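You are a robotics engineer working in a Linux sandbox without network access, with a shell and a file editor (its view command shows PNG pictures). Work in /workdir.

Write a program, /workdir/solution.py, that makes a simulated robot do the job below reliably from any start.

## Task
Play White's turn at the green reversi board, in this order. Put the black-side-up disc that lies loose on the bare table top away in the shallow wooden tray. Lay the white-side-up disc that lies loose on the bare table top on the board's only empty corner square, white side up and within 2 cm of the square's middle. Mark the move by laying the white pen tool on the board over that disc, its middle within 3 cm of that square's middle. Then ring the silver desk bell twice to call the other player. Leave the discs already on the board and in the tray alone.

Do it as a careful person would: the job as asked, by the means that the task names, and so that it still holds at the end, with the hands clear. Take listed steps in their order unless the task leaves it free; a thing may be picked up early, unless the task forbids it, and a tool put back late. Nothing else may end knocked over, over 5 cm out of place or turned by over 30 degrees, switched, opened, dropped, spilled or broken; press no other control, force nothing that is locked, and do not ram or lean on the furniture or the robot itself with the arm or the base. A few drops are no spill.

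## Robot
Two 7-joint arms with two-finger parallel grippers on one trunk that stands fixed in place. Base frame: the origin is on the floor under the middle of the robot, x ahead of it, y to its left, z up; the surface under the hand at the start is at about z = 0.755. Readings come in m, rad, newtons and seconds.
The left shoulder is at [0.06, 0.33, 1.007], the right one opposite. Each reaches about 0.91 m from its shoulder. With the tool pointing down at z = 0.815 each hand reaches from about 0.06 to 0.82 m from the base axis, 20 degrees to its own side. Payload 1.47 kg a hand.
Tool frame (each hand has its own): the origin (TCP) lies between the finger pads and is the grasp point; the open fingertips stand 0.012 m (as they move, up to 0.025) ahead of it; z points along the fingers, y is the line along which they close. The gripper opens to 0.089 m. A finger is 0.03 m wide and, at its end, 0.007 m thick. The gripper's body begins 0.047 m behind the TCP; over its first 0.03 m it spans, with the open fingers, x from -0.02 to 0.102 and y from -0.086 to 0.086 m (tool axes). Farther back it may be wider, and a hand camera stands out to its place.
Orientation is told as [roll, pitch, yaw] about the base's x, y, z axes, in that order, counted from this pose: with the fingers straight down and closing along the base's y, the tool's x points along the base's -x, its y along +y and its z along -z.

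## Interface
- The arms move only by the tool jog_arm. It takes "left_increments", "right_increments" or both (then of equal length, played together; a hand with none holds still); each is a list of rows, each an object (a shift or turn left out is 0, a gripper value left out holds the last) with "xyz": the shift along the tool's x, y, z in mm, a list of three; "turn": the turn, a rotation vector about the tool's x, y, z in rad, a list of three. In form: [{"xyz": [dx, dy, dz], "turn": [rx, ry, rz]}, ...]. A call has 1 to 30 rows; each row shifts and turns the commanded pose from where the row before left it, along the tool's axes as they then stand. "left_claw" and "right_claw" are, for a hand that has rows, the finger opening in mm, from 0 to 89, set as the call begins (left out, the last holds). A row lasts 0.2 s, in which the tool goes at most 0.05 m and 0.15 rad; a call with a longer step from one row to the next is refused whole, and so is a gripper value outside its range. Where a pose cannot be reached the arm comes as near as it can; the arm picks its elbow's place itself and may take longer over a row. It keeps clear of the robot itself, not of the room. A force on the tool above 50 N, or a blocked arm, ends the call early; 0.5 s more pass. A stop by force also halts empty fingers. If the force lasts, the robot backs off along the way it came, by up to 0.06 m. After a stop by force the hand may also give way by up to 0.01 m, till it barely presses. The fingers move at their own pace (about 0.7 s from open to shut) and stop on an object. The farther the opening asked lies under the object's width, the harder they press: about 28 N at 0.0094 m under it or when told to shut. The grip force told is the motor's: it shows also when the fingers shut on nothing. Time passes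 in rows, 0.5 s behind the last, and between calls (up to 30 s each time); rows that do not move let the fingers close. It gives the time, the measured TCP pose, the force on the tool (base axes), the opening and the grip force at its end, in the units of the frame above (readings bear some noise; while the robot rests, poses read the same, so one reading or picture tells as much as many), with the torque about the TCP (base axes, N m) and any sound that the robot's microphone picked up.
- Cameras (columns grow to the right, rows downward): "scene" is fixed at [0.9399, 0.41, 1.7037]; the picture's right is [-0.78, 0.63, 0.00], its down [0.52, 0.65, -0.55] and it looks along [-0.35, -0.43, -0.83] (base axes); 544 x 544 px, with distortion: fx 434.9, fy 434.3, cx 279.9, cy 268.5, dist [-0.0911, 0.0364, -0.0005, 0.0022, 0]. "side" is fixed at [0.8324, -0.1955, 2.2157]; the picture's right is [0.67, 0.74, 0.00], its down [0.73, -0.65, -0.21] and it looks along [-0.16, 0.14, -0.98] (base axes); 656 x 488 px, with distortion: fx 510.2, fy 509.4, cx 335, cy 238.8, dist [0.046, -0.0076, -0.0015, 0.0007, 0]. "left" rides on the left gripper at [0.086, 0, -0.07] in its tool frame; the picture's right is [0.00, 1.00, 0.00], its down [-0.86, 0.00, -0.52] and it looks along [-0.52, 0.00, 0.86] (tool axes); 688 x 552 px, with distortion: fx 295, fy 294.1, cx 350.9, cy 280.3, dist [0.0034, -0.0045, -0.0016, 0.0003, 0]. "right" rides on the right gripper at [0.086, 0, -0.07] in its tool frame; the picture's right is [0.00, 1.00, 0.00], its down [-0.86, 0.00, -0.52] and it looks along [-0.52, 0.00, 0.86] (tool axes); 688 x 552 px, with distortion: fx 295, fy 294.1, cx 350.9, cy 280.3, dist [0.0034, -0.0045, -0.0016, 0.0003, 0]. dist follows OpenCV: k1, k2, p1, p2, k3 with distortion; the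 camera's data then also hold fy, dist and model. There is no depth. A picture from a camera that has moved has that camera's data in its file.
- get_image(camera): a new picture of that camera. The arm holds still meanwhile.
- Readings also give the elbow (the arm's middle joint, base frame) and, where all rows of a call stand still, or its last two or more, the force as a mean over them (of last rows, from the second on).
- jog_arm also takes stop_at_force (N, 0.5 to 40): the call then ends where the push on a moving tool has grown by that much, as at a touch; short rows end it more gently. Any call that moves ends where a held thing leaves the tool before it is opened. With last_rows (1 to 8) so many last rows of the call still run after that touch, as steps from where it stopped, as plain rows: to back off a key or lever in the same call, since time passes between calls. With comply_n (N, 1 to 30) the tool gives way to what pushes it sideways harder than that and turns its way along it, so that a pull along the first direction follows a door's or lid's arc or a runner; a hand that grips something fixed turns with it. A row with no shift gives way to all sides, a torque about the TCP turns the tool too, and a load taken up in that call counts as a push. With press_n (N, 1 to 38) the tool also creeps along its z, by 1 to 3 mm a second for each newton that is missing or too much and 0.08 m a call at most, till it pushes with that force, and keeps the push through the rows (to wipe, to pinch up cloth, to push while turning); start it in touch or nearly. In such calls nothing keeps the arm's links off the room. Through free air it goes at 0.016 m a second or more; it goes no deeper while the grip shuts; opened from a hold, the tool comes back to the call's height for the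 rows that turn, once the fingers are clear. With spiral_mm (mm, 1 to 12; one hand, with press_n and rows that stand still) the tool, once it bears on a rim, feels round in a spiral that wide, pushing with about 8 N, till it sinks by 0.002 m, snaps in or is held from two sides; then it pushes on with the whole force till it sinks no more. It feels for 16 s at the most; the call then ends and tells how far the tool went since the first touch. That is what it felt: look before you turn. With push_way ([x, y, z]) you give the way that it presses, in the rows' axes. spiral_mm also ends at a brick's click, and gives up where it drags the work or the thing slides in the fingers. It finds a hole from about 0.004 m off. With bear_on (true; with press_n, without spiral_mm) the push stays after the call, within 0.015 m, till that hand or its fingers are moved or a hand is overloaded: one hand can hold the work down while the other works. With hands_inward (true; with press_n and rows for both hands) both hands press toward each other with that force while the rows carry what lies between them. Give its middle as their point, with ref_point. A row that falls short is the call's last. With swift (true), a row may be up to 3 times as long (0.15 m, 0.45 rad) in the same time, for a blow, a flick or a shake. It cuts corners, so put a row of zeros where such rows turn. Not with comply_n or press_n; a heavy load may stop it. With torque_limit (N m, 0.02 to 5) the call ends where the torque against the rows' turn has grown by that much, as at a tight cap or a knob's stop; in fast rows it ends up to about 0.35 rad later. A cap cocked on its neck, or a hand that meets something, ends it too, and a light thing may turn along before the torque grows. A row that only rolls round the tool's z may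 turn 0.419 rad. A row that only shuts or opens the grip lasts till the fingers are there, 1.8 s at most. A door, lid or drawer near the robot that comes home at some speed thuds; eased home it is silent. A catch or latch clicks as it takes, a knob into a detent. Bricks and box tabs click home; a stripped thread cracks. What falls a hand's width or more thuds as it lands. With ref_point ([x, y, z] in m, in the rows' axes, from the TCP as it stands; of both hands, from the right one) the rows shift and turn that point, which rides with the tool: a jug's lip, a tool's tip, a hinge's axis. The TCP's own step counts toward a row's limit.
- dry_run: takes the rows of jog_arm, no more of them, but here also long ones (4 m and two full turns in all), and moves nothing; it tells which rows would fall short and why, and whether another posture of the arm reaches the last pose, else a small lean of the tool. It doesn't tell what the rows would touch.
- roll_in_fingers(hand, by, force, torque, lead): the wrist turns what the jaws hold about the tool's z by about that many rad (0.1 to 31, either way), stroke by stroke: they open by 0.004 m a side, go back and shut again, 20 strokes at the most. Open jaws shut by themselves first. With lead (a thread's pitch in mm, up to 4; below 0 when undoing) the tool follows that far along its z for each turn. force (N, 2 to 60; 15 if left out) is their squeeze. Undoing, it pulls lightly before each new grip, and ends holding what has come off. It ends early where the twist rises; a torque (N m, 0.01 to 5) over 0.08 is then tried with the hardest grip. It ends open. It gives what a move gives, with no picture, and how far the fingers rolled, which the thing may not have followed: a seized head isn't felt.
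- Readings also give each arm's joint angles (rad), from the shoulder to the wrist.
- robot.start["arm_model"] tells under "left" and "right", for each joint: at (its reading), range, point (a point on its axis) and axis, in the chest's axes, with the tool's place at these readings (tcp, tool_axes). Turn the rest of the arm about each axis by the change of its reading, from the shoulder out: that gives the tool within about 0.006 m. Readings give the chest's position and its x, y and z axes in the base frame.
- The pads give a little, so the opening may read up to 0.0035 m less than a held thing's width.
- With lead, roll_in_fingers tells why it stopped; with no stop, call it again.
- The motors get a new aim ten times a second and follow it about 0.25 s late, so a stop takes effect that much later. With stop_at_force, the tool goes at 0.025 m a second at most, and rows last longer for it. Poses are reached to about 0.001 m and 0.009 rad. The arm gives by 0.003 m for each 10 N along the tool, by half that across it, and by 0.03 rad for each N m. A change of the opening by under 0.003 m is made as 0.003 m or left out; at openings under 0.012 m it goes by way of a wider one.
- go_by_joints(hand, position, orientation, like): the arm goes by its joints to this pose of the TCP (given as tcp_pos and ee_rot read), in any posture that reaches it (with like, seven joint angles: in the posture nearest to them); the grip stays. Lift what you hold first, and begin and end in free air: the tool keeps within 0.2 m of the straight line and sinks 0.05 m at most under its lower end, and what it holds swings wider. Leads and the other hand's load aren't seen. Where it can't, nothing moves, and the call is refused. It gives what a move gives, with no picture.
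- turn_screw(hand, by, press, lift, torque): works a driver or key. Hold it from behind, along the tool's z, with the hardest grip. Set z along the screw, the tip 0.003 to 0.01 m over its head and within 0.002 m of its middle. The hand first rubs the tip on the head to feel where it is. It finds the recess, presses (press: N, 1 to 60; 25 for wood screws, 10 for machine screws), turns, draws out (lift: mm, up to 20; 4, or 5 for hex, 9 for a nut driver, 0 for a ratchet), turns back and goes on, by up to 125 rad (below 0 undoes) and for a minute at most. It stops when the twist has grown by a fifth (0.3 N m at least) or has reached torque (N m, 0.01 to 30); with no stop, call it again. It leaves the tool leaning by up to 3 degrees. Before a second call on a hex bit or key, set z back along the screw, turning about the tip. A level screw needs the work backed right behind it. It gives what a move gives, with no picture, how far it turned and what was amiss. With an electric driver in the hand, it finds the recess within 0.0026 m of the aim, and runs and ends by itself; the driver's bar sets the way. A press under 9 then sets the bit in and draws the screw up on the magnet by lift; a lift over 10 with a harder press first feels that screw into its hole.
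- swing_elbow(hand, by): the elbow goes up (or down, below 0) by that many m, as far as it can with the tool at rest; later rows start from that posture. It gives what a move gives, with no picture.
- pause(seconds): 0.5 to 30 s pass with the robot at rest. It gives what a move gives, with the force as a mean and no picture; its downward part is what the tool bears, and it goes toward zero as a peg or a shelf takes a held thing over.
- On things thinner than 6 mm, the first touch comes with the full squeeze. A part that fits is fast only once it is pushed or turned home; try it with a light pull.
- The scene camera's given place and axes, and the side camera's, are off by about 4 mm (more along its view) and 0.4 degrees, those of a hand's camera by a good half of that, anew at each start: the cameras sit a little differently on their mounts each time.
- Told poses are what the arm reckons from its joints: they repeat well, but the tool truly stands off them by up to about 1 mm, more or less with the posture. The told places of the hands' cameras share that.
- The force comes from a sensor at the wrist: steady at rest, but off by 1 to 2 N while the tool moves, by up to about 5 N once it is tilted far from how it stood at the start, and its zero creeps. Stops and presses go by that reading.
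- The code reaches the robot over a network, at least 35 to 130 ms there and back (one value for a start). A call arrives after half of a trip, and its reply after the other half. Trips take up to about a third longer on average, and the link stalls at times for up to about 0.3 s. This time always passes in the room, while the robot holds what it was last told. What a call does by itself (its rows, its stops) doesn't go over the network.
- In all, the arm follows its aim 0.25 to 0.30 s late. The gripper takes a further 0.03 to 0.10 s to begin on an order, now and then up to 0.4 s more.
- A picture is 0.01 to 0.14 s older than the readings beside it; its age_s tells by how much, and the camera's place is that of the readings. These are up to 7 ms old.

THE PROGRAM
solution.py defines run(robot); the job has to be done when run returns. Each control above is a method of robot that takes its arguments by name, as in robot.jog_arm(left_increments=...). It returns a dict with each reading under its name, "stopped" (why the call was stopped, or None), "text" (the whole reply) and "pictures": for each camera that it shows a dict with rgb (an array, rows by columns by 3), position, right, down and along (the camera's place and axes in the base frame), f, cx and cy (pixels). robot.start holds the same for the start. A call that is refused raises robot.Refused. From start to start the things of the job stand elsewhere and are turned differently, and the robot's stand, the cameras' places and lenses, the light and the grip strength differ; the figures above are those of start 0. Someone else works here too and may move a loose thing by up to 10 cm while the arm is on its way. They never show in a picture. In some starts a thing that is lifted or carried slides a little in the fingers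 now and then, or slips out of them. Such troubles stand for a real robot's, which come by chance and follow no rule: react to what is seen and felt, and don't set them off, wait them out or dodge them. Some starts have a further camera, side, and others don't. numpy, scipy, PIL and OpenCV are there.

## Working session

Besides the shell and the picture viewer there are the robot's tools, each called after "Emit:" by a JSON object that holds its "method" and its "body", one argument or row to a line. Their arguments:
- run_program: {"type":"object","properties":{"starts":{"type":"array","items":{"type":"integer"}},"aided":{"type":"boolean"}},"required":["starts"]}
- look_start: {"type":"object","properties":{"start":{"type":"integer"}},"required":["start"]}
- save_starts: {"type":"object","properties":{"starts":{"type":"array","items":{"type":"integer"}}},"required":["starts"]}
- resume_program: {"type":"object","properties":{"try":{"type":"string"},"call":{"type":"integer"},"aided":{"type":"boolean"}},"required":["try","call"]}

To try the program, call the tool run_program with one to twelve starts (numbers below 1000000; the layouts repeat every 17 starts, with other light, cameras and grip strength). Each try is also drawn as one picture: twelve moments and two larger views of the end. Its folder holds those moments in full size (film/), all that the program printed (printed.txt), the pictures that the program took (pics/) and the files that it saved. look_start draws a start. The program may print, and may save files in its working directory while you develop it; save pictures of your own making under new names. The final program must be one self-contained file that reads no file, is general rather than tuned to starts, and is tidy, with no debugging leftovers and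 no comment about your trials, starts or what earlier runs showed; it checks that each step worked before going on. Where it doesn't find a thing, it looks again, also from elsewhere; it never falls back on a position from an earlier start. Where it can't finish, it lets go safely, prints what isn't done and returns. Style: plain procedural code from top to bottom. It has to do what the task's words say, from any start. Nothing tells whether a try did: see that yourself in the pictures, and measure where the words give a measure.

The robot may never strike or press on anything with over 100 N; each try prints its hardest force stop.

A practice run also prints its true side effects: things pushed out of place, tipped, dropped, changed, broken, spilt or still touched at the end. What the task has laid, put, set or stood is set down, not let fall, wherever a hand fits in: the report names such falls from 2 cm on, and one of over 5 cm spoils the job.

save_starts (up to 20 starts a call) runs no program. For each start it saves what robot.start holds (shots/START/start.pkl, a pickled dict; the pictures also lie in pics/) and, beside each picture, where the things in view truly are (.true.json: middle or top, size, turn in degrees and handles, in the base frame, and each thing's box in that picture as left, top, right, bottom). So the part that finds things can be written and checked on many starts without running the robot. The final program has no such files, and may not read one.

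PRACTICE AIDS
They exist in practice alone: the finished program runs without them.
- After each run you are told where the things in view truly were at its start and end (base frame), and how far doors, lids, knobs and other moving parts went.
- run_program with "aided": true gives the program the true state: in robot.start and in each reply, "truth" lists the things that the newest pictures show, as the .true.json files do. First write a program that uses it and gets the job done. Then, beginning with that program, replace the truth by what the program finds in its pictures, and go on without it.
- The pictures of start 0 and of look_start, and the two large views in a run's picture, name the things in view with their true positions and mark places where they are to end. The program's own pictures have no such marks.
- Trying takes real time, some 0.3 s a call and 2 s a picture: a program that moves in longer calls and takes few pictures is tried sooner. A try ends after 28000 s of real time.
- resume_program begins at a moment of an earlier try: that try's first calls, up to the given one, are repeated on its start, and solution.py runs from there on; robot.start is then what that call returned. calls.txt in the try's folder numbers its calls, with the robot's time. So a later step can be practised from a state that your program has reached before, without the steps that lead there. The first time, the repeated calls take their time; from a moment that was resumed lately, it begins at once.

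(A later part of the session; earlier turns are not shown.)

```bash
cd /workdir && sed -n 420,860p dev/main.py
```

```text
    for reach in (0.009, 0.003):
        sides = rectangle([0.9 * PEN_BODY_HALF, PEN_WIDTH / 2], (0, 24), 1.0)
        pen = fit_outline(view, 'white', sides, (0.0, PEN_THICK), pen, reach)
        full = ndimage.uniform_filter1d(pen_patch(view, pen, 0.0, 0.0, (0.11, 0.004)).min(1), 9)
        cells, halves = np.meshgrid(np.arange(70, 151), np.round(1000 * lengths / 2).astype(int))
        steps = [full[cells + sign * (halves - 4)] - full[cells + sign * (halves + 4)] for sign in (-1, 1)]
        best = np.unravel_index(np.argmax(sum(steps) + np.minimum(*steps)), cells.shape)
        pen['middle'], half = placed(pen, [(cells[best] - 110) / 1000, 0, 0]), halves[best] / 1000
    lanes = grid(pen['middle'], pen['middle'][2] + 0.007, (0.04, 0.012), 0.004, pen['yaw'])
    right, body, left = sample(view, 'white', lanes[:, ::3]).T
    stands_out = typical(body - np.fmax(left, right), 0.6) > 0.2 and typical(sample(view, 'pale', lanes[:, 3])) < 0.25
    if pen['support'] < 0.45 or np.minimum(*steps)[best] < 0.05 or not stands_out:
        return None
    behind, ahead = (pen_patch(view, pen, sign * (half + 0.01), 0.0, (0.006, 0.007)) for sign in (-1, 1))
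    if np.ptp(np.median(behind, axis=0)) > np.ptp(np.median(ahead, axis=0)):
        pen['yaw'] += np.pi
    right, left = (pen_patch(view, pen, half + 0.008, across, (0.003, 0.001)).mean() for across in (-0.004, 0.004))
    pen['middle'] = placed(pen, [PEN_BODY_HALF - half, 0, 0])
    rear = pen_patch(view, pen, PEN_KNOB, 0.0, (0.018, 0.003)).mean(1)
    return {**pen, 'length': 2 * half, 'stub on right': right > left + 0.1,
            'knob up': rear.min() < 0.85 * np.median(rear)}


def measure_tray(view, rough):
    """The tray from the inner edge of its rim, or None."""
    edge = rectangle(TRAY_INNER_HALF, (12, 20), 0.75)
    tray = fit_outline(view, 'orange', edge, (TRAY_HEIGHT, TRAY_HEIGHT), rough, 0.012, free_height=True)
    return tray if tray['support'] > 0.8 and abs(tray['middle'][2] - rough['middle'][2]) < 0.025 else None


def measure_bell(view, rough):
    """The bell from the outline of its foot, or None."""
    bell = fit_outline(view, 'black', circle(BELL_RADIUS, 64), (0.0, 0.004), rough, 0.009)
    return bell if bell['support'] > 0.55 else None


MEASURES = {'black': measure_disc, 'white': measure_disc, 'pen': measure_pen,
            'tray': measure_tray, 'bell': measure_bell}


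# ---------------------------------------------------------------- what is known of the table

def resting_discs(job):
    """The discs that are to stay where they are: on the board, in the tray, or waiting for their step."""
    played = [{'kind': 'played', 'middle': middle} for middle in square_middles(job['board'])[~job['board']['empty']]]
    return played + job.get('tray', {}).get('discs', []) + job['waiting']


def near_any(things, radius, points):
    """Which points lie within a radius of any of these things' middles."""
    near = np.zeros(points.shape[:-1], bool)
    for thing in things:
        near |= apart(points, thing['middle']) < radius
    return near


def ground(job, points):
    """Height of the table, the stand, the board, the tray, their discs or the bell under each point."""
    height = np.zeros(points.shape[:-1])
    if 'bell' in job:
        height[apart(points, job['bell']['middle']) < BELL_RADIUS] = BELL_HEIGHT
    if 'tray' in job:
        height[within(job['tray'], TRAY_HALF, points)] = TRAY_HEIGHT
        height[within(job['tray'], TRAY_INNER_HALF, points)] = TRAY_FLOOR
    for half, level in ((STAND_HALF, STAND_HEIGHT), (BOARD_HALF, RIM_HEIGHT), (WELL_HALF, FELT_HEIGHT)):
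        height[within(job['board'], half, points)] = level
    return job['table'] + height + DISC_THICK * near_any(resting_discs(job), DISC_RADIUS, points)


def level_of(job, thing):
    """Height of the surface that a thing lies or stands on."""
    if thing['kind'] not in WIDTHS:
        return job['table']
    return ground(job, grid(thing['middle'], 0.0, 0.003, 0.003)).max()


def possible(job, kind, points):
    """Which points a thing may be at: on the bare table or, once gripped, anywhere but where a like disc rests."""
    if kind not in WIDTHS:
        return ~within(job['board'], STAND_HALF, points)
    if not job['gripped']:
        return ground(job, points) == job['table']
    alike = [disc for disc in resting_discs(job) if kind in OTHER_SIDE and disc['kind'] in (kind, 'played')]
    return ~near_any(alike, 0.02, points)


def search_area(job, kind, middle, half):
    """A lattice on the surfaces round a middle, and where on it the thing may be."""
    points = grid(middle, job['table'], half, 0.003)
    if kind in WIDTHS:
        points[..., 2] = ndimage.maximum_filter(ground(job, points), 5)
    return points, possible(job, kind, points)


def observe(job, view, rough):
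    """The thing that a close view shows at or near a rough place, or None."""
    kind = rough['kind']
    likely = spot(kind, [view], *search_area(job, kind, rough['middle'], 0.2))[:4]
    for candidate in sorted(likely, key=lambda thing: apart(thing['middle'], rough['middle'])):
        thing = MEASURES[kind](view, candidate)
        if thing is not None and possible(job, kind, thing['middle'][None])[0]:
            return dict(thing, middle=on_level(view, thing['middle'], level_of(job, thing)), view=view)
    return None


def room_map(job, view, middle, level, own=None):
    """A function that gives the least distance of an outline from what stands up from a level.

    What stands up is the known furniture, and whatever doesn't look like the wood round it,
    save for the thing `own`.
    """
    step, half = 0.001, 0.11
    points = grid(middle, level + 0.8 * DISC_THICK, half, step)
    heights, pale = ground(job, points), sample(view, 'pale', points)
    wood = (np.abs(heights - level) < 0.003) & ~within(job['board'], BOARD_HALF, points)
    strange = wood & ((pale > typical(pale[wood], 0.4) + 0.22) | (sample(view, 'black', points) > 0.75))
    if own is not None and own['kind'] == 'pen':
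        strange &= ~within(own, (0.1, PEN_WIDTH / 2 + 0.003), points)
    elif own is not None:
        strange &= apart(points, own['middle']) > DISC_RADIUS + 0.003
    blocked = ndimage.binary_opening(strange) | (heights > level + 0.003)
    blocked[[0, -1], :] = blocked[:, [0, -1]] = True
    room = step * (ndimage.distance_transform_edt(~blocked) - ndimage.distance_transform_edt(blocked))

    def least_room(outlines):
        cells = np.moveaxis(outlines[..., :2] - points[0, 0, :2], -1, 0) / step
        gaps = ndimage.map_coordinates(room, cells, order=1, mode='nearest')
        return -0.0015 * special.logsumexp(-gaps / 0.0015, axis=-1)

    return least_room


def finger_prints(opening):
    """The outer faces of both fingers, seen from above, in the hand's level axes."""
    return rectangle([FINGER_HALF_WIDTH * 7 / 6, opening / 2 + FINGER_THICK], (0, 7), 1.0)[0]


# ---------------------------------------------------------------- moving

def fingertip(opening):
    """How far the fingertips stand ahead of the TCP."""
    return np.interp(opening, [0.0, 0.03, 0.045, 0.055, 0.07, 0.089], [0.025, 0.025, 0.0238, 0.0222, 0.0187, 0.0124])


def tool_axes(pose):
    return Rotation.from_euler('xyz', pose[3:]).as_matrix() @ TOOL_DOWN


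def measured_pose(job, hand):
    return np.concatenate([job['now'][hand + '_tcp_pos'], job['now'][hand + '_ee_rot']])


def gripper_bodies(job):
    """Corners of the convex parts of both grippers."""
    bodies = []
    for hand in SIDES:
        pose, inner = measured_pose(job, hand), job['now'][hand + '_width'] / 2 - 0.001
        tip = fingertip(2 * inner)
        finger = np.array([(0.0, 0.001), (0.009, 0.001), (0.0, -0.045), (0.019, -0.045)]) + (inner, tip)
        link = [(inner, tip - 0.04), (inner + 0.021, tip - 0.036), (0.004, -0.055), (0.07, -0.06)]
        parts = [[(x, sign * y, z) for x in (-0.016, 0.016) for y, z in part]
                 for part in (finger, link) for sign in (-1, 1)]
        parts.append([(x, y, -0.046) for x in (-0.02, 0.028) for y in (-0.08, 0.08)])
        bodies += [pose[:3] + np.array(part) @ tool_axes(pose).T for part in parts]
    return bodies


def jog(job, hand, rows, opening=None, **limits):
    """Plays rows with one hand, and keeps the readings, the clicks heard and whether it is told to shut."""
    if opening is not None:
        limits[hand + '_claw'] = 1000 * opening
        job['shut'][hand] = opening == 0
    job['now'] = job['robot'].jog_arm(**{hand + '_increments': rows}, **limits)
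    job['clicks'] += str(job['now'].get('heard')).count('click')


def follow(job, hand, waypoints, step=0.04, **options):
    """Leads a hand along straight lines through poses; True if it got to the last."""
    path = [job['aim'][hand]]
    for waypoint in waypoints:
        way = waypoint - path[-1]
        count = np.ceil(max(np.linalg.norm(way[:3]) / step, np.abs(way[3:]).sum() / 0.135, 1))
        path += list(np.linspace(path[-1], waypoint, int(count) + 1)[1:])
    for first in range(1, len(path), 30):
        rows, pose = [], job['aim'][hand]
        for goal in path[first:first + 30]:
            axes = tool_axes(pose)
            rows.append({'xyz': (1000 * axes.T @ (goal - pose)[:3]).tolist(),
                         'turn': Rotation.from_matrix(axes.T @ tool_axes(goal)).as_rotvec().tolist()})
            pose = goal
        jog(job, hand, rows, **options)
        miss = wrapped(measured_pose(job, hand) - pose)
        arrived = not job['now']['stopped'] and np.linalg.norm(miss[:3]) < 0.003 and np.abs(miss[3:]).max() < 0.03
        job['aim'][hand] = pose + (0.3 if arrived else 1.0) * miss
        if not arrived:
            return False
    return True


def move(job, hand, position, yaw=None, pitch=0.0, **options):
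    yaw = job['aim'][hand][5] if yaw is None else yaw
    return follow(job, hand, [np.array([*position, 0.0, pitch, yaw])], **options)


def grip(job, hand, opening):
    jog(job, hand, [{}], opening)


def held_width(job, hand):
    """The width of what keeps the shut fingers apart, or 0."""
    width = job['now'][hand + '_width']
    return width if job['shut'][hand] and width > 0.004 else 0.0


def holds(job, hand, kind):
    return abs(held_width(job, hand) - WIDTHS[kind]) < 0.004


def bearing(hand, position):
    """Direction of a place from a shoulder."""
    return np.arctan2(position[1] - SHOULDERS[hand][1], position[0] - SHOULDERS[hand][0])


def nearer_hand(position):
    return min(SIDES, key=lambda hand: apart(position, SHOULDERS[hand]))


def other_hand(hand):
    return 'left' if hand == 'right' else 'right'


def in_range(hand, points):
    """Which points a hand can work at."""
    return (apart(points, SHOULDERS[hand]) < REACH + 0.14) & (SIDES[hand] * points[..., 1] > -CROSSING)


def wrist_angle(job, hand, position, yaw):
    """About where the arm's last joint would stand with the hand at this place and yaw."""
    aim = job['aim'][hand]
    swing = bearing(hand, position) - bearing(hand, aim)
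    return job['now'][hand + '_joint angles'][6] + SIDES[hand] * (yaw - aim[5] - swing)


def unwound(job, hand, position, yaw):
    """This yaw, give or take whole turns, such that the last joint is nearest to its middle."""
    angle = wrist_angle(job, hand, position, yaw)
    return yaw + SIDES[hand] * (wrapped(angle) - angle)


def strain(job, hand, position, yaw):
    """How far beyond its safe range the last joint would stand."""
    return max(abs(wrapped(wrist_angle(job, hand, position, yaw))) - WRIST_RANGE, 0.0)


def easy_yaw(job, hand, position):
    """The yaw nearest to the present one that leaves the last joint room at this place."""
    yaw = job['aim'][hand][5]
    angle = wrist_angle(job, hand, position, yaw)
    return yaw + SIDES[hand] * (np.clip(angle, 0.3 - WRIST_RANGE, WRIST_RANGE - 0.3) - angle)


def travel(job, hand, position, yaw=None):
    """Goes straight up to where nothing is in the way, then over to a place, opening the hand."""
    aim, clear = job['aim'][hand], min(position[2], job['table'] + LOOK_HEIGHT)
    if aim[2] < clear - 0.02:
        move(job, hand, at_height(aim, clear), pitch=aim[4])
    yaw = easy_yaw(job, hand, position) if yaw is None else unwound(job, hand, position, yaw)
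    move(job, hand, position, yaw, opening=WIDE_OPEN)


def park(job, hand):
    if np.linalg.norm(job['aim'][hand][:3] - PARKING[hand]) > 0.01:
        travel(job, hand, PARKING[hand])


# ---------------------------------------------------------------- looking

def take_view(job, camera):
    picture = job['robot'].get_image(camera=camera)['pictures'][camera]
    if camera in job['offsets']:
        offset = about_z(job['aim'][camera][5]) @ job['offsets'][camera]
        picture = dict(picture, position=picture['position'] + offset)
    return make_view(picture, gripper_bodies(job))


def look_down(job, hand, point, yaw=None):
    """A view of a point from nearly straight above, with the other hand out of the way."""
    park(job, other_hand(hand))
    if yaw is None:
        far = apart(point, SHOULDERS[hand]) > REACH - 0.03
        yaw = bearing(hand, point) + np.pi if far else easy_yaw(job, hand, point)
    position = at_height(point, job['table'] + LOOK_HEIGHT) + (CAMERA_BEHIND - LOOK_AHEAD) * heading(yaw)
    position -= max(apart(position, SHOULDERS[hand]) - REACH, 0) * heading(bearing(hand, position))
    travel(job, hand, position, yaw)
    return take_view(job, hand)


def wide_views(job, anew=False):
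    """Yields sets of views: the first pictures (unless anew), new ones with the hands parked, then from elsewhere."""
    if not anew:
        yield job['first views']
    for hand in SIDES:
        park(job, hand)
    yield [take_view(job, camera) for camera in job['robot'].start['pictures']]
    for point in np.array(VANTAGE_POINTS):
        hand = nearer_hand(point)
        park(job, other_hand(hand))
        views = []
        for turn in (-2.0, 0.0, 2.0):
            position = at_height(point, job['table'] + LOOK_HEIGHT + 0.08)
            travel(job, hand, position, bearing(hand, point) + np.pi + turn)
            views.append(take_view(job, hand))
        yield views


def inspect(job, hand, rough, yaw=None):
    """Looks down at a thing, following it, till it is seen twice at one place; None if it isn't."""
    hand = hand or nearer_hand(rough['middle'])
    for _ in range(TRIES):
        if not in_range(hand, rough['middle']):
            break
        thing = observe(job, look_down(job, hand, rough['middle'], yaw), rough)
        if thing is None or 'view' in rough and apart(thing['middle'], rough['middle']) < 0.002:
            return thing
        rough = thing
    return None


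def likely_places(job, kinds, hand, near):
    """Yields rough things to inspect, the likeliest first, looking farther afield as it goes on."""
    if near is not None:
        for middle in (near, *(near + circle(0.1, 3)[0])):
            yield from ({'kind': kind, 'middle': middle} for kind in kinds)
    for views in wide_views(job, anew=near is not None):
        for kind in kinds:
            points, allowed = search_area(job, kind, WORKSPACE_MIDDLE, WORKSPACE_HALF)
            allowed &= np.any([in_range(one, points) for one in ([hand] if hand else SIDES)], axis=0)
            yield from spot(kind, views, points, allowed)[:3]


def find(job, kind, hand=None, near=None):
    """Finds and measures a thing: near a place if one is given, else or then all over the table.

    A disc that has been gripped may have fallen, so it is also looked for with its other side up.
    """
    kinds = [kind, OTHER_SIDE[kind]] if kind in OTHER_SIDE and job['gripped'] else [kind]
    for rough in likely_places(job, kinds, hand, near):
        thing = inspect(job, hand, rough)
        if thing is not None:
            return thing
    raise RuntimeError(f'the {NAMES[kind]} was not found')


def calibrate(job, hand, thing):
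    """Notes how far a hand's camera sits off its told place, from opposite views of a thing at rest."""
    yaw = job['aim'][hand][5]
    angle = wrist_angle(job, hand, thing['middle'], yaw)
    yaw += SIDES[hand] * (np.copysign(np.pi / 2, angle) - angle)
    seen = [inspect(job, hand, thing, yaw + turn) for turn in (0, np.pi, 0)]
    if None not in seen:
        first, opposite, last = (one['middle'] for one in seen)
        if apart(first, last) < 0.002 and apart(first, opposite) < 0.025:
            job['offsets'][hand] = at_height(opposite - first, 0.0) / 2 @ about_z(yaw)


def find_board(job):
    """Finds the board, measures it at its empty corner and notes which squares are empty."""
    for views in wide_views(job):
        spotted = [(view, spot_board(view)) for view in views]
        spotted = [(view, board) for view, board in spotted if board is not None]
        for _, rough in spotted:
            job['table'] = rough['middle'][2] - FELT_HEIGHT
            corner = square_middles(rough)[6, 6]
            close = look_down(job, nearer_hand(corner), corner)
            board = measure_board(close, rough)
            if board is not None and empty_squares(close, board)[7, 7]:
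                empty = np.any([empty_squares(*pair) for pair in [*spotted, (close, board)]], axis=0)
                job['board'], job['table'] = dict(board, empty=empty), board['middle'][2] - FELT_HEIGHT
                return
    raise RuntimeError(f"the {NAMES['board']} was not found")


# ---------------------------------------------------------------- picking up, carrying, setting down

def grip_point(thing):
    return placed(thing, [PEN_BALANCE if thing['kind'] == 'pen' else 0.0, 0, 0])


def yaw_at(place, thing, yaw):
    """The yaw at a place of a hand that has grasped a thing at this yaw."""
    return place['yaw'] + (np.pi * round((yaw - thing['yaw']) / np.pi) if thing['kind'] == 'pen' else 0.0)


def plan_grasp(job, hand, thing, place, failed):
    """The hand's yaw and its shift off the thing's grip point that leave the fingers most room, and that room."""
    least_room = room_map(job, thing['view'], thing['middle'], thing['middle'][2], thing)
    prints = finger_prints(WIDTHS[thing['kind']] + 2 * GRASP_GAP)
    prints = np.vstack([prints, prints * [1, 0.8, 1]])
    point, now = grip_point(thing), job['aim'][hand][5]
    yaws = thing['yaw'] + np.array([0, np.pi]) if thing['kind'] == 'pen' else now + np.arange(36) * np.pi / 18
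    grasps = [(yaw, shift, least_room(placed({'middle': point, 'yaw': yaw}, prints + [shift, 0, 0])))
              for yaw in yaws for shift in (0.0, -0.007, 0.007)]

    def merit(grasp):
        yaw, shift, room = grasp
        repeats = sum(abs(wrapped(2 * (yaw - old))) < 0.8 for old in failed)
        strains = strain(job, hand, point, yaw) + strain(job, hand, place['middle'], yaw_at(place, thing, yaw))
        return (min(room, 0.01) - 0.3 * abs(shift) - 0.004 * repeats - 0.2 * strains
                - 0.0003 * abs(unwound(job, hand, point, yaw) - now))

    return max(grasps, key=merit)


def unmoved(thing, seen):
    """Whether a thing is seen again near enough to where it was for its planned grasp to hold."""
    turned = thing['kind'] == 'pen' and abs(wrapped(seen['yaw'] - thing['yaw'])) > 0.13
    return apart(seen['middle'], thing['middle']) < 0.012 and not turned


def still_there(job, hand, thing):
    """Whether the lowered hand's camera shows the thing where it was measured."""
    view = take_view(job, hand)
    if thing['kind'] == 'pen':
        fits = [measure_pen(view, thing)]
    else:
        whole = fit_outline(view, 'pale', circle(DISC_RADIUS, 48), (0.0, DISC_THICK), thing, 0.008)
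        fits = [fit_disc(view, thing), whole]
    return any(fit is not None and fit['support'] > 0.45 and apart(fit['middle'], thing['middle']) < 0.008
               for fit in fits)


def feel_down(job, hand, position, level):
    """Lowers the fingertips to a little under a level till they, or what they hold, touch."""
    tip = fingertip(job['now'][hand + '_width'])
    move(job, hand, at_height(position, level + tip - 0.012), step=0.003, stop_at_force=TOUCH_FORCE)
    return job['now'][hand + '_tcp_pos'][2] - tip


def pick_up(job, hand, thing, yaw, shift, wary):
    """Grasps a thing by its sides and lifts it a little; True if it is held.
```

```bash
cd /workdir && sed -n 860,1260p dev/main.py
```

```text
    If wary, it gives up where the pictures on the way down don't show the thing in its place.
    """
    kind, level = thing['kind'], thing['middle'][2]
    position = grip_point(thing) + shift * heading(yaw)
    highest = max(level, ground(job, grid(position, 0.0, (0.021, 0.036), 0.003, yaw)).max())
    over = at_height(position, max(level + 0.055, highest + 0.04))
    if not move(job, hand, over, unwound(job, hand, over, yaw), opening=WIDTHS[kind] + 2 * GRASP_GAP):
        return False
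    if wary and not still_there(job, hand, thing):
        return False
    touched = feel_down(job, hand, position, level)
    if touched > (level if wary else highest + 0.012) + 0.012 or wary and not still_there(job, hand, thing):
        return False
    if level == job['table'] and wary and not job['gripped']:
        job['table'] = level = touched
    height = max(touched, level - 0.002) + fingertip(WIDTHS[kind]) + 0.001
    move(job, hand, at_height(position, height))
    grip(job, hand, 0.0)
    job['gripped'] = True
    if holds(job, hand, kind):
        move(job, hand, at_height(position, height + 0.012))
    if holds(job, hand, kind):
        return True
    let_go(job, hand)
    return False


def carry(job, hand, kind, position, yaw):
    """Carries a thing low over what is in the way, so that it can't fall far; True if it got there.

    Discs clear the other loose things. The pen, if it starts over the bare table, is tilted to follow the steps.
    """
    start, goal = job['aim'][hand], np.array([*position, 0.0, 0.0, unwound(job, hand, position, yaw)])
    count = max(apart(start, goal) / 0.02, abs(goal[5] - start[5]) / 0.135)
    path = np.linspace(start, goal, int(count) + 2)
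    half, lowest = ((0.085, 0.025), 0.0) if kind == 'pen' else ((0.03, 0.035), PEN_THICK)
    outline = grid([0, 0], 0.0, half, 0.005).reshape(-1, 3)
    below = np.array([ground(job, pose[:3] + outline @ about_z(pose[5]).T) for pose in path])
    pitches = np.linspace(-0.4, 0.4, 17) if kind == 'pen' and below[0].max() == job['table'] else np.zeros(1)
    below = np.maximum(ndimage.maximum_filter1d(below, 3, axis=0), job['table'] + lowest)
    heights = (below[:, None] + np.outer(np.tan(pitches), outline[:, 0])).max(2)
    heights += CARRY_GAP + fingertip(WIDTHS[kind]) / np.cos(pitches)
    path[:, 2], path[:, 4] = heights.min(1), pitches[heights.argmin(1)]
    return follow(job, hand, path) and holds(job, hand, kind)


def let_go(job, hand):
    """Sets down by touch what the hand holds, right where it is, and opens just clear of it; True if it did."""
    position = job['aim'][hand][:3]
    if held_width(job, hand):
        feel_down(job, hand, position, ground(job, position[None])[0])
    width = held_width(job, hand)
    if width:
        grip(job, hand, min(width + RELEASE, WIDE_OPEN))
    return width > 0


def lay_down(job, hand, kind, place, yaw, shift):
    """Carries a held thing to its place; True if it was set down there.

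    The pen is lined up first and crosses the edges lengthwise, so that it can't fall in close beside one.
    """
    stops = [place['middle'] + shift * heading(yaw)]
    if kind == 'pen':
        lead = np.clip(-local(place, job['aim'][hand][:3])[0], 0.0, RUN_UP)
        stops.insert(0, stops[0] - lead * heading(place['yaw']))
    arrived = all(carry(job, hand, kind, stop, yaw) for stop in stops)
    return let_go(job, hand) and arrived


# ---------------------------------------------------------------- righting what has fallen on a wrong face

def facing(job, hand, gap, twist=np.pi / 4):
    """The pose of a hand that points at the other one, with its fingertips that far from the meeting place."""
    side = SIDES[hand]
    position = at_height(MEETING_PLACE, job['table'] + MEETING_HEIGHT)
    position[1] += side * (fingertip(2 * DISC_RADIUS) + gap)
    return np.array([*position, side * np.pi / 2, side * twist, unwound(job, hand, position, np.pi)])


def pointing_down(pose):
    return pose * [1, 1, 1, 0, 0, 1]


def hand_over(job, giver, kind):
    """Shuts the other hand on a held thing; if it has it, the giver opens, else it opens again. Gives the keeper."""
    taker = other_hand(giver)
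    grip(job, taker, 0.0)
    keeper = taker if holds(job, taker, kind) else giver
    grip(job, other_hand(keeper), WIDTHS[kind] + 2 * GRASP_GAP)
    return keeper


def turn_over(job, giver, shift, point):
    """Passes a held disc to the other hand, which so has its other side up, and sets it down at a point."""
    taker, keeper = other_hand(giver), giver
    poses = {hand: [facing(job, hand, gap) for gap in (0.12, -0.003)] for hand in SIDES}
    for hand in (giver, taker):
        poses[hand].insert(0, pointing_down(poses[hand][0]))
    poses[giver][-1][:3] -= shift * tool_axes(poses[giver][-1])[:, 0]
    move(job, giver, at_height(job['aim'][giver], poses[giver][0][2]))
    if (follow(job, giver, poses[giver])
            and follow(job, taker, poses[taker][:-1], opening=2 * (DISC_RADIUS + GRASP_GAP))
            and follow(job, taker, poses[taker][-1:], step=0.005, stop_at_force=2 * TOUCH_FORCE)):
        keeper = hand_over(job, giver, 'white')
    follow(job, other_hand(keeper), poses[other_hand(keeper)][1::-1])
    park(job, other_hand(keeper))
    follow(job, keeper, poses[keeper][1::-1])
    carry(job, keeper, 'white', point, easy_yaw(job, keeper, point))
    let_go(job, keeper)


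def pen_roll(job, hand, pen):
    """By how many quarter turns about its length the pen just picked up has rolled; on its side it feels thinner."""
    if held_width(job, hand) < PEN_THICK + 0.0003:
        return 1 if pen['knob up'] else -1
    return 2 if pen['stub on right'] else 0


def offer_pen(job, hand):
    """Holds the pen up at the meeting place, its rear end toward the other hand; True if it got there."""
    position, side = at_height(MEETING_PLACE, job['table'] + MEETING_HEIGHT), SIDES[hand]
    pose = np.array([*position, side * np.pi / 4, 0.0, unwound(job, hand, position, -side * np.pi / 2)])
    pose[:3] -= (fingertip(PEN_WIDTH) - PEN_THICK / 2) * tool_axes(pose)[:, 2]
    return carry(job, hand, 'pen', pose[:3], pose[5]) and follow(job, hand, [pointing_down(pose), pose])


def twist_pen(job, giver, roll):
    """The other hand takes an offered pen behind its knob, twists it back by a quarter turn and hands it back."""
    taker, twist = other_hand(giver), np.copysign(np.pi / 4, roll)
    gap = PEN_BALANCE + (PEN_BODY_HALF - PEN_KNOB) / 2
    far, before, after = (facing(job, taker, *how) for how in ((0.12, twist), (gap, twist), (gap, -twist)))
    if follow(job, taker, [pointing_down(far), far], opening=WIDE_OPEN / 2):
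        for _ in range(abs(roll)):
            arrived = follow(job, taker, [before], step=0.005, stop_at_force=2 * TOUCH_FORCE)
            if not arrived or hand_over(job, giver, 'pen') == giver:
                break
            follow(job, taker, [after])
            if hand_over(job, taker, 'pen') == taker and holds(job, taker, 'pen'):
                raise RuntimeError('the pen tool could not be handed back')
    follow(job, taker, [np.array([*far[:3], *job['aim'][taker][3:]]), pointing_down(far)])
    park(job, taker)
    move(job, giver, job['aim'][giver][:3])


def roll_back(job, hand, home, yaw, shift):
    """Rights a held pen: lays it flat at its home, takes it with the camera over its tip, and has it twisted."""
    if not lay_down(job, hand, 'pen', home, yaw, shift):
        return
    pen = find(job, 'pen', hand, home['middle'])
    if not pick_up(job, hand, pen, pen['yaw'] + np.pi, 0.0, wary=False):
        return
    roll = pen_roll(job, hand, pen)
    if roll and offer_pen(job, hand):
        twist_pen(job, hand, roll)
    if holds(job, hand, 'pen'):
        lay_down(job, hand, 'pen', home, home['yaw'] + np.pi, 0.0)


# ---------------------------------------------------------------- the steps

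def bring(job, hand, kind, survey_place, is_in_place):
    """Takes a loose thing to its place, anew if it is moved or slips, till it is seen there.

    A place has the middle at which the thing's grip point is to lie, and the yaw of the pen or of the hand.
    A thing that has fallen into its place is picked up again and set down, if the fingers fit in.
    """
    thing = find(job, kind, hand)
    home, place, failed, unconfirmed = dict(thing, middle=grip_point(thing)), None, [], None
    for _ in range(TRIES):
        if hand not in job['offsets']:
            calibrate(job, hand, thing)
        place = place or survey_place(job, hand)
        yaw, shift, _ = plan_grasp(job, hand, thing, place, failed)
        seen, near, laid = inspect(job, hand, thing, yaw), thing['middle'], False
        if seen is None:
            failed.append(yaw)
        elif unmoved(thing, seen):
            wary = unconfirmed is None or apart(unconfirmed, seen['middle']) > 0.004
            may_have_fallen = job['gripped']
            if pick_up(job, hand, seen, yaw, shift, wary):
                if kind == 'white' and seen['kind'] == 'black':
                    turn_over(job, hand, shift, home['middle'])
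                    near = home['middle']
                elif kind == 'pen' and may_have_fallen and pen_roll(job, hand, seen):
                    roll_back(job, hand, home, yaw_at(home, seen, yaw), shift)
                    near = job['aim'][hand][:3]
                else:
                    laid = lay_down(job, hand, kind, place, yaw_at(place, seen, yaw), shift)
                    near = job['aim'][hand][:3]
                failed, unconfirmed, place = [], None, None if laid else place
            else:
                failed, unconfirmed = failed + [yaw] * (not wary), seen['middle']
        thing = find(job, kind, hand, near)
        if (laid or failed or plan_grasp(job, hand, thing, place, [])[2] < 0) and is_in_place(job, thing):
            job['gripped'] = False
            return thing
    raise RuntimeError(f'the {NAMES[kind]} did not get to its place')


def note_tray(job, tray):
    """Keeps a measured tray, with the middles of the discs that lie in it."""
    points = grid(tray['middle'], job['table'] + TRAY_FLOOR, 0.12, 0.003)
    inside = within(tray, TRAY_HALF - DISC_RADIUS, points)
    discs = [measure_disc(tray['view'], rough)
             for colour in ('black', 'white') for rough in spot(colour, [tray['view']], points, inside)]
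    job['tray'] = dict(tray, discs=[disc for disc in discs if disc is not None])


def roomiest_spot(job, hand):
    """The place in the tray with most room for a disc between the fingers."""
    tray = job['tray']
    yaws = tray['yaw'] + np.arange(4) * np.pi / 2
    least_room = room_map(job, tray['view'], tray['middle'], job['table'] + TRAY_FLOOR)
    prints = np.vstack([finger_prints(2 * DISC_RADIUS + RELEASE), circle(DISC_RADIUS, 24)[0]])
    spots = grid(tray['middle'], 0.0, TRAY_INNER_HALF - DISC_RADIUS, 0.0005, tray['yaw']).reshape(-1, 3)
    merits = np.array([least_room(spots[:, None] + prints @ about_z(yaw).T)
                       - 0.2 * strain(job, hand, tray['middle'], yaw)
                       - 0.0003 * abs(wrapped(yaw - job['aim'][hand][5])) for yaw in yaws])
    which, where = np.unravel_index(merits.argmax(), merits.shape)
    return {'middle': spots[where], 'yaw': yaws[which]}


def tray_place(job, hand):
    """A free spot in the tray, measured at the hand's yaw for it, so that what is left of the offset cancels."""
    yaw = roomiest_spot(job, hand)['yaw']
    note_tray(job, inspect(job, hand, job['tray'], yaw) or find(job, 'tray', hand, job['tray']['middle']))
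    return roomiest_spot(job, hand)


def is_in_tray(job, disc):
    """Whether a disc lies inside the tray's walls, and not on one of the other discs."""
    tray = observe(job, disc['view'], job['tray'])
    if tray is None or near_any(job['tray']['discs'], 1.6 * DISC_RADIUS, disc['middle']):
        return False
    return within(tray, TRAY_HALF - DISC_RADIUS, disc['middle'])


def update_board(job, view):
    job['board'] = measure_board(view, job['board']) or job['board']


def corner_edges(job):
    """The ways along both edges from the empty corner, that with more empty squares first."""
    empty, yaw = job['board']['empty'], job['board']['yaw']
    edges = [(np.cumprod(empty[::-1, 7]).sum(), yaw + np.pi), (np.cumprod(empty[7, ::-1]).sum(), yaw - np.pi / 2)]
    return [way for _, way in sorted(edges, reverse=True)]


def corner_place(job, hand):
    """The corner square, a little off the rim, with the fingers closing along an edge."""
    corner = square_middles(job['board'])[7, 7]
    options = [(way, way + sign * np.pi / 2) for way in corner_edges(job) for sign in (-1, 1)]
    way, yaw = min(options, key=lambda option: strain(job, hand, corner, option[1]))
    update_board(job, look_down(job, hand, corner, yaw))
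    return {'middle': square_middles(job['board'])[7, 7] + 0.006 * heading(way), 'yaw': yaw}


def off_corner(job, point):
    """How far a point is off the corner square's middle, along the board's axes."""
    return local(job['board'], point)[:2] - 3.5 * SQUARE


def is_on_corner(job, disc):
    """Whether a disc lies white side up near the corner square's middle, and doesn't lean on the rim."""
    update_board(job, disc['view'])
    off = off_corner(job, disc['middle'])
    clear_of_rim = off.max() < WELL_HALF - 3.5 * SQUARE - DISC_RADIUS
    return disc['kind'] == 'white' and np.linalg.norm(off) < 0.014 and clear_of_rim


def pen_place(job, hand):
    """The pen with its tip inward, on the disc and the rim, along the edge that leads away from the arm."""
    corner = square_middles(job['board'])[7, 7]
    way = max(corner_edges(job), key=lambda way: np.cos(way - bearing(hand, corner)))
    return {'middle': corner - (0.004 + PEN_MIDDLE - PEN_BALANCE) * heading(way), 'yaw': way}


def is_over_disc(job, pen):
    """Whether the pen lies right side up, with its middle near the square's and its body across the disc."""
    update_board(job, pen['view'])
    if pen['stub on right'] or np.linalg.norm(off_corner(job, placed(pen, [PEN_MIDDLE, 0, 0]))) > 0.02:
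        return False
    disc = fit_disc(pen['view'], job['laid disc'])
    if disc['support'] < 0.35 or np.linalg.norm(off_corner(job, disc['middle'])) > 0.018:
        raise RuntimeError('the white disc is no longer seen on its square')
    return within(pen, (PEN_BODY_HALF, 0.01), disc['middle'])


def look_round(job):
    pictures = job['robot'].start['pictures'].values()
    job['first views'] = [make_view(picture, gripper_bodies(job)) for picture in pictures]
    find_board(job)
    job['bell'] = find(job, 'bell')
    note_tray(job, find(job, 'tray'))


def put_black_disc_away(job):
    job['waiting'] = [find(job, 'white')]
    disc = bring(job, nearer_hand(job['tray']['middle']), 'black', tray_place, is_in_tray)
    job['tray']['discs'].append(disc)
    job['waiting'] = []


def lay_white_disc(job):
    hand = nearer_hand(square_middles(job['board'])[7, 7])
    job['laid disc'] = bring(job, hand, 'white', corner_place, is_on_corner)
    job['board']['empty'][7, 7] = False


def lay_pen(job):
    bring(job, nearer_hand(square_middles(job['board'])[7, 7]), 'pen', pen_place, is_over_disc)


def ring_bell(job):
    """Presses the plunger with shut fingers till it has been heard twice; looks again after a miss."""
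    hand = nearer_hand(job['bell']['middle'])
    job['clicks'] = 0
    for force in (4, 6, 8, 10):
        bell = find(job, 'bell', hand, job['bell']['middle'])
        yaw = unwound(job, hand, bell['middle'], bearing(hand, bell['middle']) + np.pi)
        pitch = max(apart(bell['middle'], SHOULDERS[hand]) - REACH - 0.01, 0) / 0.24  # leaning out reaches farther
        top = bell['middle'] + BELL_HEIGHT * UP - fingertip(0) * tool_axes([0, 0, 0, 0, pitch, yaw])[:, 2]
        move(job, hand, job['aim'][hand][:3], yaw, pitch, opening=0.0)
        while move(job, hand, top + 0.016 * UP, yaw, pitch) and job['clicks'] < 2:
            before = job['clicks']
            move(job, hand, top - 0.014 * UP, yaw, pitch, step=0.002, stop_at_force=force)
            if job['clicks'] == before:
                break
        move(job, hand, top + 0.06 * UP, yaw, pitch)
        if job['clicks'] >= 2:
            return
    raise RuntimeError(f"the bell was heard {job['clicks']} times")


STEPS = [('find the board, the bell and the tray', look_round),
         ('put the black disc in the tray', put_black_disc_away),
         ('lay the white disc on the empty corner', lay_white_disc),
         ('lay the pen tool over the white disc', lay_pen),
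         ('ring the bell twice', ring_bell)]


def run(robot):
    job = {'robot': robot, 'now': robot.start, 'table': START_SURFACE, 'offsets': {},
           'waiting': [], 'gripped': False, 'shut': dict.fromkeys(SIDES, False), 'clicks': 0}
    job['aim'] = {hand: measured_pose(job, hand) for hand in SIDES}
    for number, (_, step) in enumerate(STEPS):
        try:
            step(job)
        except (RuntimeError, robot.Refused) as trouble:
            print(f'Stopped: {trouble}. Not done: ' + '; '.join(name for name, _ in STEPS[number:]) + '.')
            break
    else:
        print("White's turn is played.")
    for hand in SIDES:
        let_go(job, hand)
        park(job, hand)
```

```bash
cd /workdir && ls runs/039_start176 runs/039_start178; cut -c1-260 runs/039_start176/log.txt | tail -70
```

```text
runs/039_start176:
calls.txt
film
film.png
log.txt
p01_x_right.pkl
p02_x_left.pkl
p03_x_left.pkl
p04_x_left.pkl
p05_x_left.pkl
p06_x_left.pkl
p07_x_left.pkl
p08_x_left.pkl
p09_x_left.pkl
p10_x_left.pkl
p11_x_left.pkl
p12_x_left.pkl
p13_x_left.pkl
p14_x_left.pkl
p15_x_left.pkl
p16_x_left.pkl
p17_x_left.pkl
p18_x_left.pkl
p19_x_left.pkl
p20_x_left.pkl
p21_x_left.pkl
p22_x_left.pkl
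p23_x_left.pkl
p24_x_right.pkl
p25_x_right.pkl
p26_x_right.pkl
p27_x_right.pkl
p28_x_right.pkl
p29_x_right.pkl
p30_x_right.pkl
p31_x_right.pkl
p32_x_right.pkl
p33_x_right.pkl
p34_x_right.pkl
p35_x_right.pkl
p36_x_right.pkl
p37_x_right.pkl
p38_x_right.pkl
p39_x_right.pkl
p40_x_right.pkl
p41_x_right.pkl
p42_x_right.pkl
p43_x_right.pkl
p44_x_right.pkl
p45_x_right.pkl
p46_x_right.pkl
p47_x_right.pkl
p48_x_right.pkl
p49_x_right.pkl
p50_x_right.pkl
p51_x_right.pkl
p52_x_right.pkl
p53_x_right.pkl
p54_x_right.pkl
p55_x_right.pkl
p56_x_right.pkl
p57_x_right.pkl
p58_x_right.pkl
p59_x_right.pkl
p60_x_right.pkl
p61_x_right.pkl
p62_x_right.pkl
p63_x_right.pkl
p64_x_right.pkl
p65_x_right.pkl
p66_x_right.pkl
p67_x_right.pkl
p68_x_right.pkl
p69_x_right.pkl
p70_x_right.pkl
p71_x_right.pkl
p72_x_right.pkl
p73_x_right.pkl
p74_x_right.pkl
p75_x_right.pkl
p76_x_right.pkl
p77_x_right.pkl
p78_x_right.pkl
p79_x_right.pkl
p80_x_right.pkl
p81_x_right.pkl
p82_x_right.pkl
p83_x_right.pkl
p84_x_right.pkl
p85_x_right.pkl
pics
printed.txt
solution.py

runs/039_start178:
calls.txt
film
film.png
log.txt
p01_x_right.pkl
p02_x_left.pkl
p03_x_left.pkl
p04_x_left.pkl
p05_x_left.pkl
p06_x_right.pkl
p07_x_right.pkl
p08_x_left.pkl
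p09_x_left.pkl
p10_x_left.pkl
p11_x_left.pkl
p12_x_left.pkl
p13_x_left.pkl
p14_x_left.pkl
p15_x_left.pkl
p16_x_left.pkl
p17_x_left.pkl
p18_x_left.pkl
p19_x_left.pkl
p20_x_left.pkl
p21_x_left.pkl
p22_x_left.pkl
p23_x_left.pkl
p24_x_right.pkl
p25_x_right.pkl
p26_x_right.pkl
p27_x_right.pkl
p28_x_right.pkl
p29_x_right.pkl
p30_x_right.pkl
p31_x_right.pkl
p32_x_right.pkl
p33_x_right.pkl
p34_x_right.pkl
p35_x_right.pkl
p36_x_right.pkl
p37_x_right.pkl
p38_x_right.pkl
p39_x_right.pkl
p40_x_right.pkl
p41_x_right.pkl
p42_x_right.pkl
p43_x_right.pkl
p44_x_right.pkl
p45_x_right.pkl
p46_x_right.pkl
p47_x_right.pkl
p48_x_right.pkl
p49_x_right.pkl
p50_x_right.pkl
p51_x_right.pkl
p52_x_right.pkl
p53_x_right.pkl
p54_x_right.pkl
p55_x_right.pkl
p56_x_right.pkl
p57_x_right.pkl
p58_x_right.pkl
p59_x_right.pkl
p60_x_right.pkl
p61_x_right.pkl
p62_x_right.pkl
p63_x_right.pkl
p64_x_right.pkl
p65_x_right.pkl
p66_x_right.pkl
p67_x_right.pkl
p68_x_right.pkl
p69_x_right.pkl
p70_x_right.pkl
p71_x_right.pkl
p72_x_right.pkl
p73_x_right.pkl
p74_x_right.pkl
p75_x_right.pkl
pics
printed.txt
solution.py
 214.9 plan_grasp . right <pen [0.5128, -0.1036, 0.7246] yaw=5.194 s=1.00> <None [0.637, -0.1016, 0.783] yaw=0.007 s=0.00> [] -> [8.3355,0.0070,-0.0051]
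 220.7    jog right 24 [0.501, -0.0805, 0.9449] [0.002, 0.0, 2.053] w 0.0888 g 0.1 q7 0.836  
 220.7    pic 69 right
 220.7 observe . . <pen [0.5128, -0.1036, 0.7246] yaw=5.194 s=1.00> -> <pen [0.5056, -0.0897, 0.7246] yaw=2.051 s=1.00>
 221.7    jog right 1 [0.4932, -0.0659, 0.9445] [0.002, 0.0, 2.054] w 0.0888 g 0.1 q7 0.866  
 221.7    pic 70 right
 221.7 observe . . <pen [0.5056, -0.0897, 0.7246] yaw=2.051 s=1.00> -> <pen [0.5064, -0.0902, 0.7246] yaw=2.049 s=1.00>
 222.8    jog right 1 [0.5006, -0.0806, 0.9444] [0.002, 0.0, 2.054] w 0.0888 g 0.0 q7 0.836  
 222.8    pic 71 right
 222.8 observe . . <pen [0.5128, -0.1036, 0.7246] yaw=0.000 s=0.00> -> <pen [0.5055, -0.0887, 0.7246] yaw=2.049 s=1.00>
 223.8    jog right 1 [0.4938, -0.0658, 0.9446] [0.002, 0.0, 2.054] w 0.0888 g 0.1 q7 0.866  
 223.8    pic 72 right
 223.8 observe . . <pen [0.5055, -0.0887, 0.7246] yaw=2.049 s=1.00> -> <pen [0.5058, -0.0893, 0.7246] yaw=2.051 s=1.00>
 223.8 find . pen right [0.5128, -0.1036, 0.7246] -> <pen [0.5058, -0.0893, 0.7246] yaw=2.051 s=1.00>
 223.8 plan_grasp . right <pen [0.5058, -0.0893, 0.7246] yaw=2.051 s=1.00> <None [0.637, -0.1016, 0.783] yaw=0.007 s=0.00> [] -> [5.1926,0.0000,0.0079]
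 223.8 plan_grasp . right <pen [0.5058, -0.0893, 0.7246] yaw=2.051 s=1.00> <None [0.637, -0.1016, 0.783] yaw=0.007 s=0.00> [] -> [5.1926,0.0000,0.0079]
 229.5    jog right 24 [0.5173, -0.1124, 0.9447] [0.001, 0.0, -1.094] w 0.0888 g 0.1 q7 -2.213  
 229.5    pic 73 right
 229.5 observe . . <pen [0.5058, -0.0893, 0.7246] yaw=2.051 s=1.00> -> <pen [0.5136, -0.1047, 0.7246] yaw=5.192 s=1.00>
 230.6    jog right 1 [0.5256, -0.1268, 0.9444] [0.001, 0.0, -1.096] w 0.0888 g 0.0 q7 -2.246  
 230.6    pic 74 right
 230.6 observe . . <pen [0.5136, -0.1047, 0.7246] yaw=5.192 s=1.00> -> <pen [0.5133, -0.1048, 0.7246] yaw=5.194 s=1.00>
 231.6    jog right 1 [0.5178, -0.1122, 0.9444] [0.002, -0.002, -1.098] w 0.0888 g 0.1 q7 -2.213  
 231.6    pic 75 right
 231.6 observe . . <pen [0.5058, -0.0893, 0.7246] yaw=0.000 s=0.00> -> <pen [0.5093, -0.0967, 0.7246] yaw=2.052 s=1.00>
 232.6    jog right 1 [0.5212, -0.1197, 0.9446] [0.002, 0.0, -1.098] w 0.0888 g 0.0 q7 -2.227  
 232.6    pic 76 right
 232.6 observe . . <pen [0.5093, -0.0967, 0.7246] yaw=2.052 s=1.00> -> <pen [0.5134, -0.1044, 0.7246] yaw=5.193 s=1.00>
 233.7    jog right 1 [0.525, -0.128, 0.9446] [0.002, 0.0, -1.098] w 0.0888 g 0.0 q7 -2.241  
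 233.7    pic 77 right
 233.7 observe . . <pen [0.5134, -0.1044, 0.7246] yaw=5.193 s=1.00> -> <pen [0.5128, -0.1037, 0.7246] yaw=5.194 s=1.00>
 233.7 find . pen right [0.5058, -0.0893, 0.7246] -> <pen [0.5128, -0.1037, 0.7246] yaw=5.194 s=1.00>
 233.7 plan_grasp . right <pen [0.5128, -0.1037, 0.7246] yaw=5.194 s=1.00> <None [0.637, -0.1016, 0.783] yaw=0.007 s=0.00> [] -> [8.3352,0.0070,-0.0052]
 233.7 measure_board . <board [0.8001, -0.2478, 0.7824] yaw=1.578 s=0.00> -> <board [0.8001, -0.2471, 0.7821] yaw=1.578 s=0.00>
 233.7 off_corner . [0.5222, -0.1219, 0.7246] -> [-0.0197, 0.1299]
 233.7 is_over_disc . <pen [0.5128, -0.1037, 0.7246] yaw=5.194 s=1.00> -> False
 233.7 plan_grasp . right <pen [0.5128, -0.1037, 0.7246] yaw=5.194 s=1.00> <None [0.637, -0.1016, 0.783] yaw=0.007 s=0.00> [] -> [8.3352,0.0070,-0.0052]
 239.5    jog right 24 [0.5011, -0.0808, 0.9454] [0.0, 0.006, 2.051] w 0.0888 g 0.1 q7 0.834  
 239.5    pic 78 right
 239.5 observe . . <pen [0.5128, -0.1037, 0.7246] yaw=5.194 s=1.00> -> <pen [0.5054, -0.0888, 0.7246] yaw=2.052 s=1.00>
 240.5    jog right 1 [0.4927, -0.0661, 0.9444] [0.002, 0.002, 2.056] w 0.0888 g 0.0 q7 0.864  
 240.5    pic 79 right
 240.5 observe . . <pen [0.5054, -0.0888, 0.7246] yaw=2.052 s=1.00> -> <pen [0.5058, -0.0894, 0.7246] yaw=2.054 s=1.00>
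 241.6    jog right 1 [0.5003, -0.0809, 0.9446] [0.005, -0.004, 2.056] w 0.0888 g 0.1 q7 0.831  
 241.6    pic 80 right
 241.6 observe . . <pen [0.5128, -0.1037, 0.7246] yaw=0.000 s=0.00> -> <pen [0.5054, -0.0888, 0.7246] yaw=2.048 s=1.00>
 242.6    jog right 1 [0.4937, -0.0666, 0.9448] [0.004, -0.002, 2.056] w 0.0888 g 0.0 q7 0.86  
 242.6    pic 81 right
 242.6 observe . . <pen [0.5054, -0.0888, 0.7246] yaw=2.048 s=1.00> -> <pen [0.506, -0.0893, 0.7246] yaw=2.049 s=1.00>
 242.6 find . pen right [0.5128, -0.1037, 0.7246] -> <pen [0.506, -0.0893, 0.7246] yaw=2.049 s=1.00>
 242.6 plan_grasp . right <pen [0.506, -0.0893, 0.7246] yaw=2.049 s=1.00> <None [0.637, -0.1016, 0.783] yaw=0.007 s=0.00> [] -> [5.1908,-0.0070,0.0101]
 242.6 plan_grasp . right <pen [0.506, -0.0893, 0.7246] yaw=2.049 s=1.00> <None [0.637, -0.1016, 0.783] yaw=0.007 s=0.00> [] -> [5.1908,-0.0070,0.0101]
 248.3    jog right 24 [0.518, -0.1127, 0.9445] [0.001, 0.0, -1.091] w 0.0888 g 0.0 q7 -2.231  
 248.3    pic 82 right
 248.3 observe . . <pen [0.506, -0.0893, 0.7246] yaw=2.049 s=1.00> -> <pen [0.5132, -0.1049, 0.7246] yaw=5.195 s=1.00>
 249.3    jog right 1 [0.5252, -0.1278, 0.945] [0.001, 0.002, -1.089] w 0.0888 g 0.1 q7 -2.258  
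 249.3    pic 83 right
 249.3 observe . . <pen [0.5132, -0.1049, 0.7246] yaw=5.195 s=1.00> -> <pen [0.5132, -0.1038, 0.7246] yaw=5.193 s=1.00>
 250.4    jog right 1 [0.5179, -0.1125, 0.9451] [0.003, 0.0, -1.091] w 0.0888 g 0.1 q7 -2.225  
 250.4    pic 84 right
 250.4 observe . . <pen [0.506, -0.0893, 0.7246] yaw=0.000 s=0.00> -> <pen [0.5136, -0.1047, 0.7246] yaw=5.193 s=1.00>
 251.4    jog right 1 [0.5257, -0.1273, 0.9449] [0.004, 0.002, -1.089] w 0.0888 g 0.0 q7 -2.26  
 251.4    pic 85 right
 251.4 observe . . <pen [0.5136, -0.1047, 0.7246] yaw=5.193 s=1.00> -> <pen [0.5132, -0.1039, 0.7246] yaw=5.194 s=1.00>
 251.4 find . pen right [0.506, -0.0893, 0.7246] -> <pen [0.5132, -0.1039, 0.7246] yaw=5.194 s=1.00>
 251.4 plan_grasp . right <pen [0.5132, -0.1039, 0.7246] yaw=5.194 s=1.00> <None [0.637, -0.1016, 0.783] yaw=0.007 s=0.00> [] -> [8.3361,0.0070,-0.0063]
 251.4 measure_board . <board [0.8001, -0.2471, 0.7821] yaw=1.578 s=0.00> -> <board [0.8001, -0.2474, 0.7825] yaw=1.577 s=0.00>
 251.4 off_corner . [0.5227, -0.1221, 0.7246] -> [-0.0198, 0.1296]
 251.4 is_over_disc . <pen [0.5132, -0.1039, 0.7246] yaw=5.194 s=1.00> -> False
 255.4    jog right 11 [0.341, -0.5195, 0.9802] [0.0, 0.0, -2.051] w 0.0888 g 0.1 q7 -2.26  
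```

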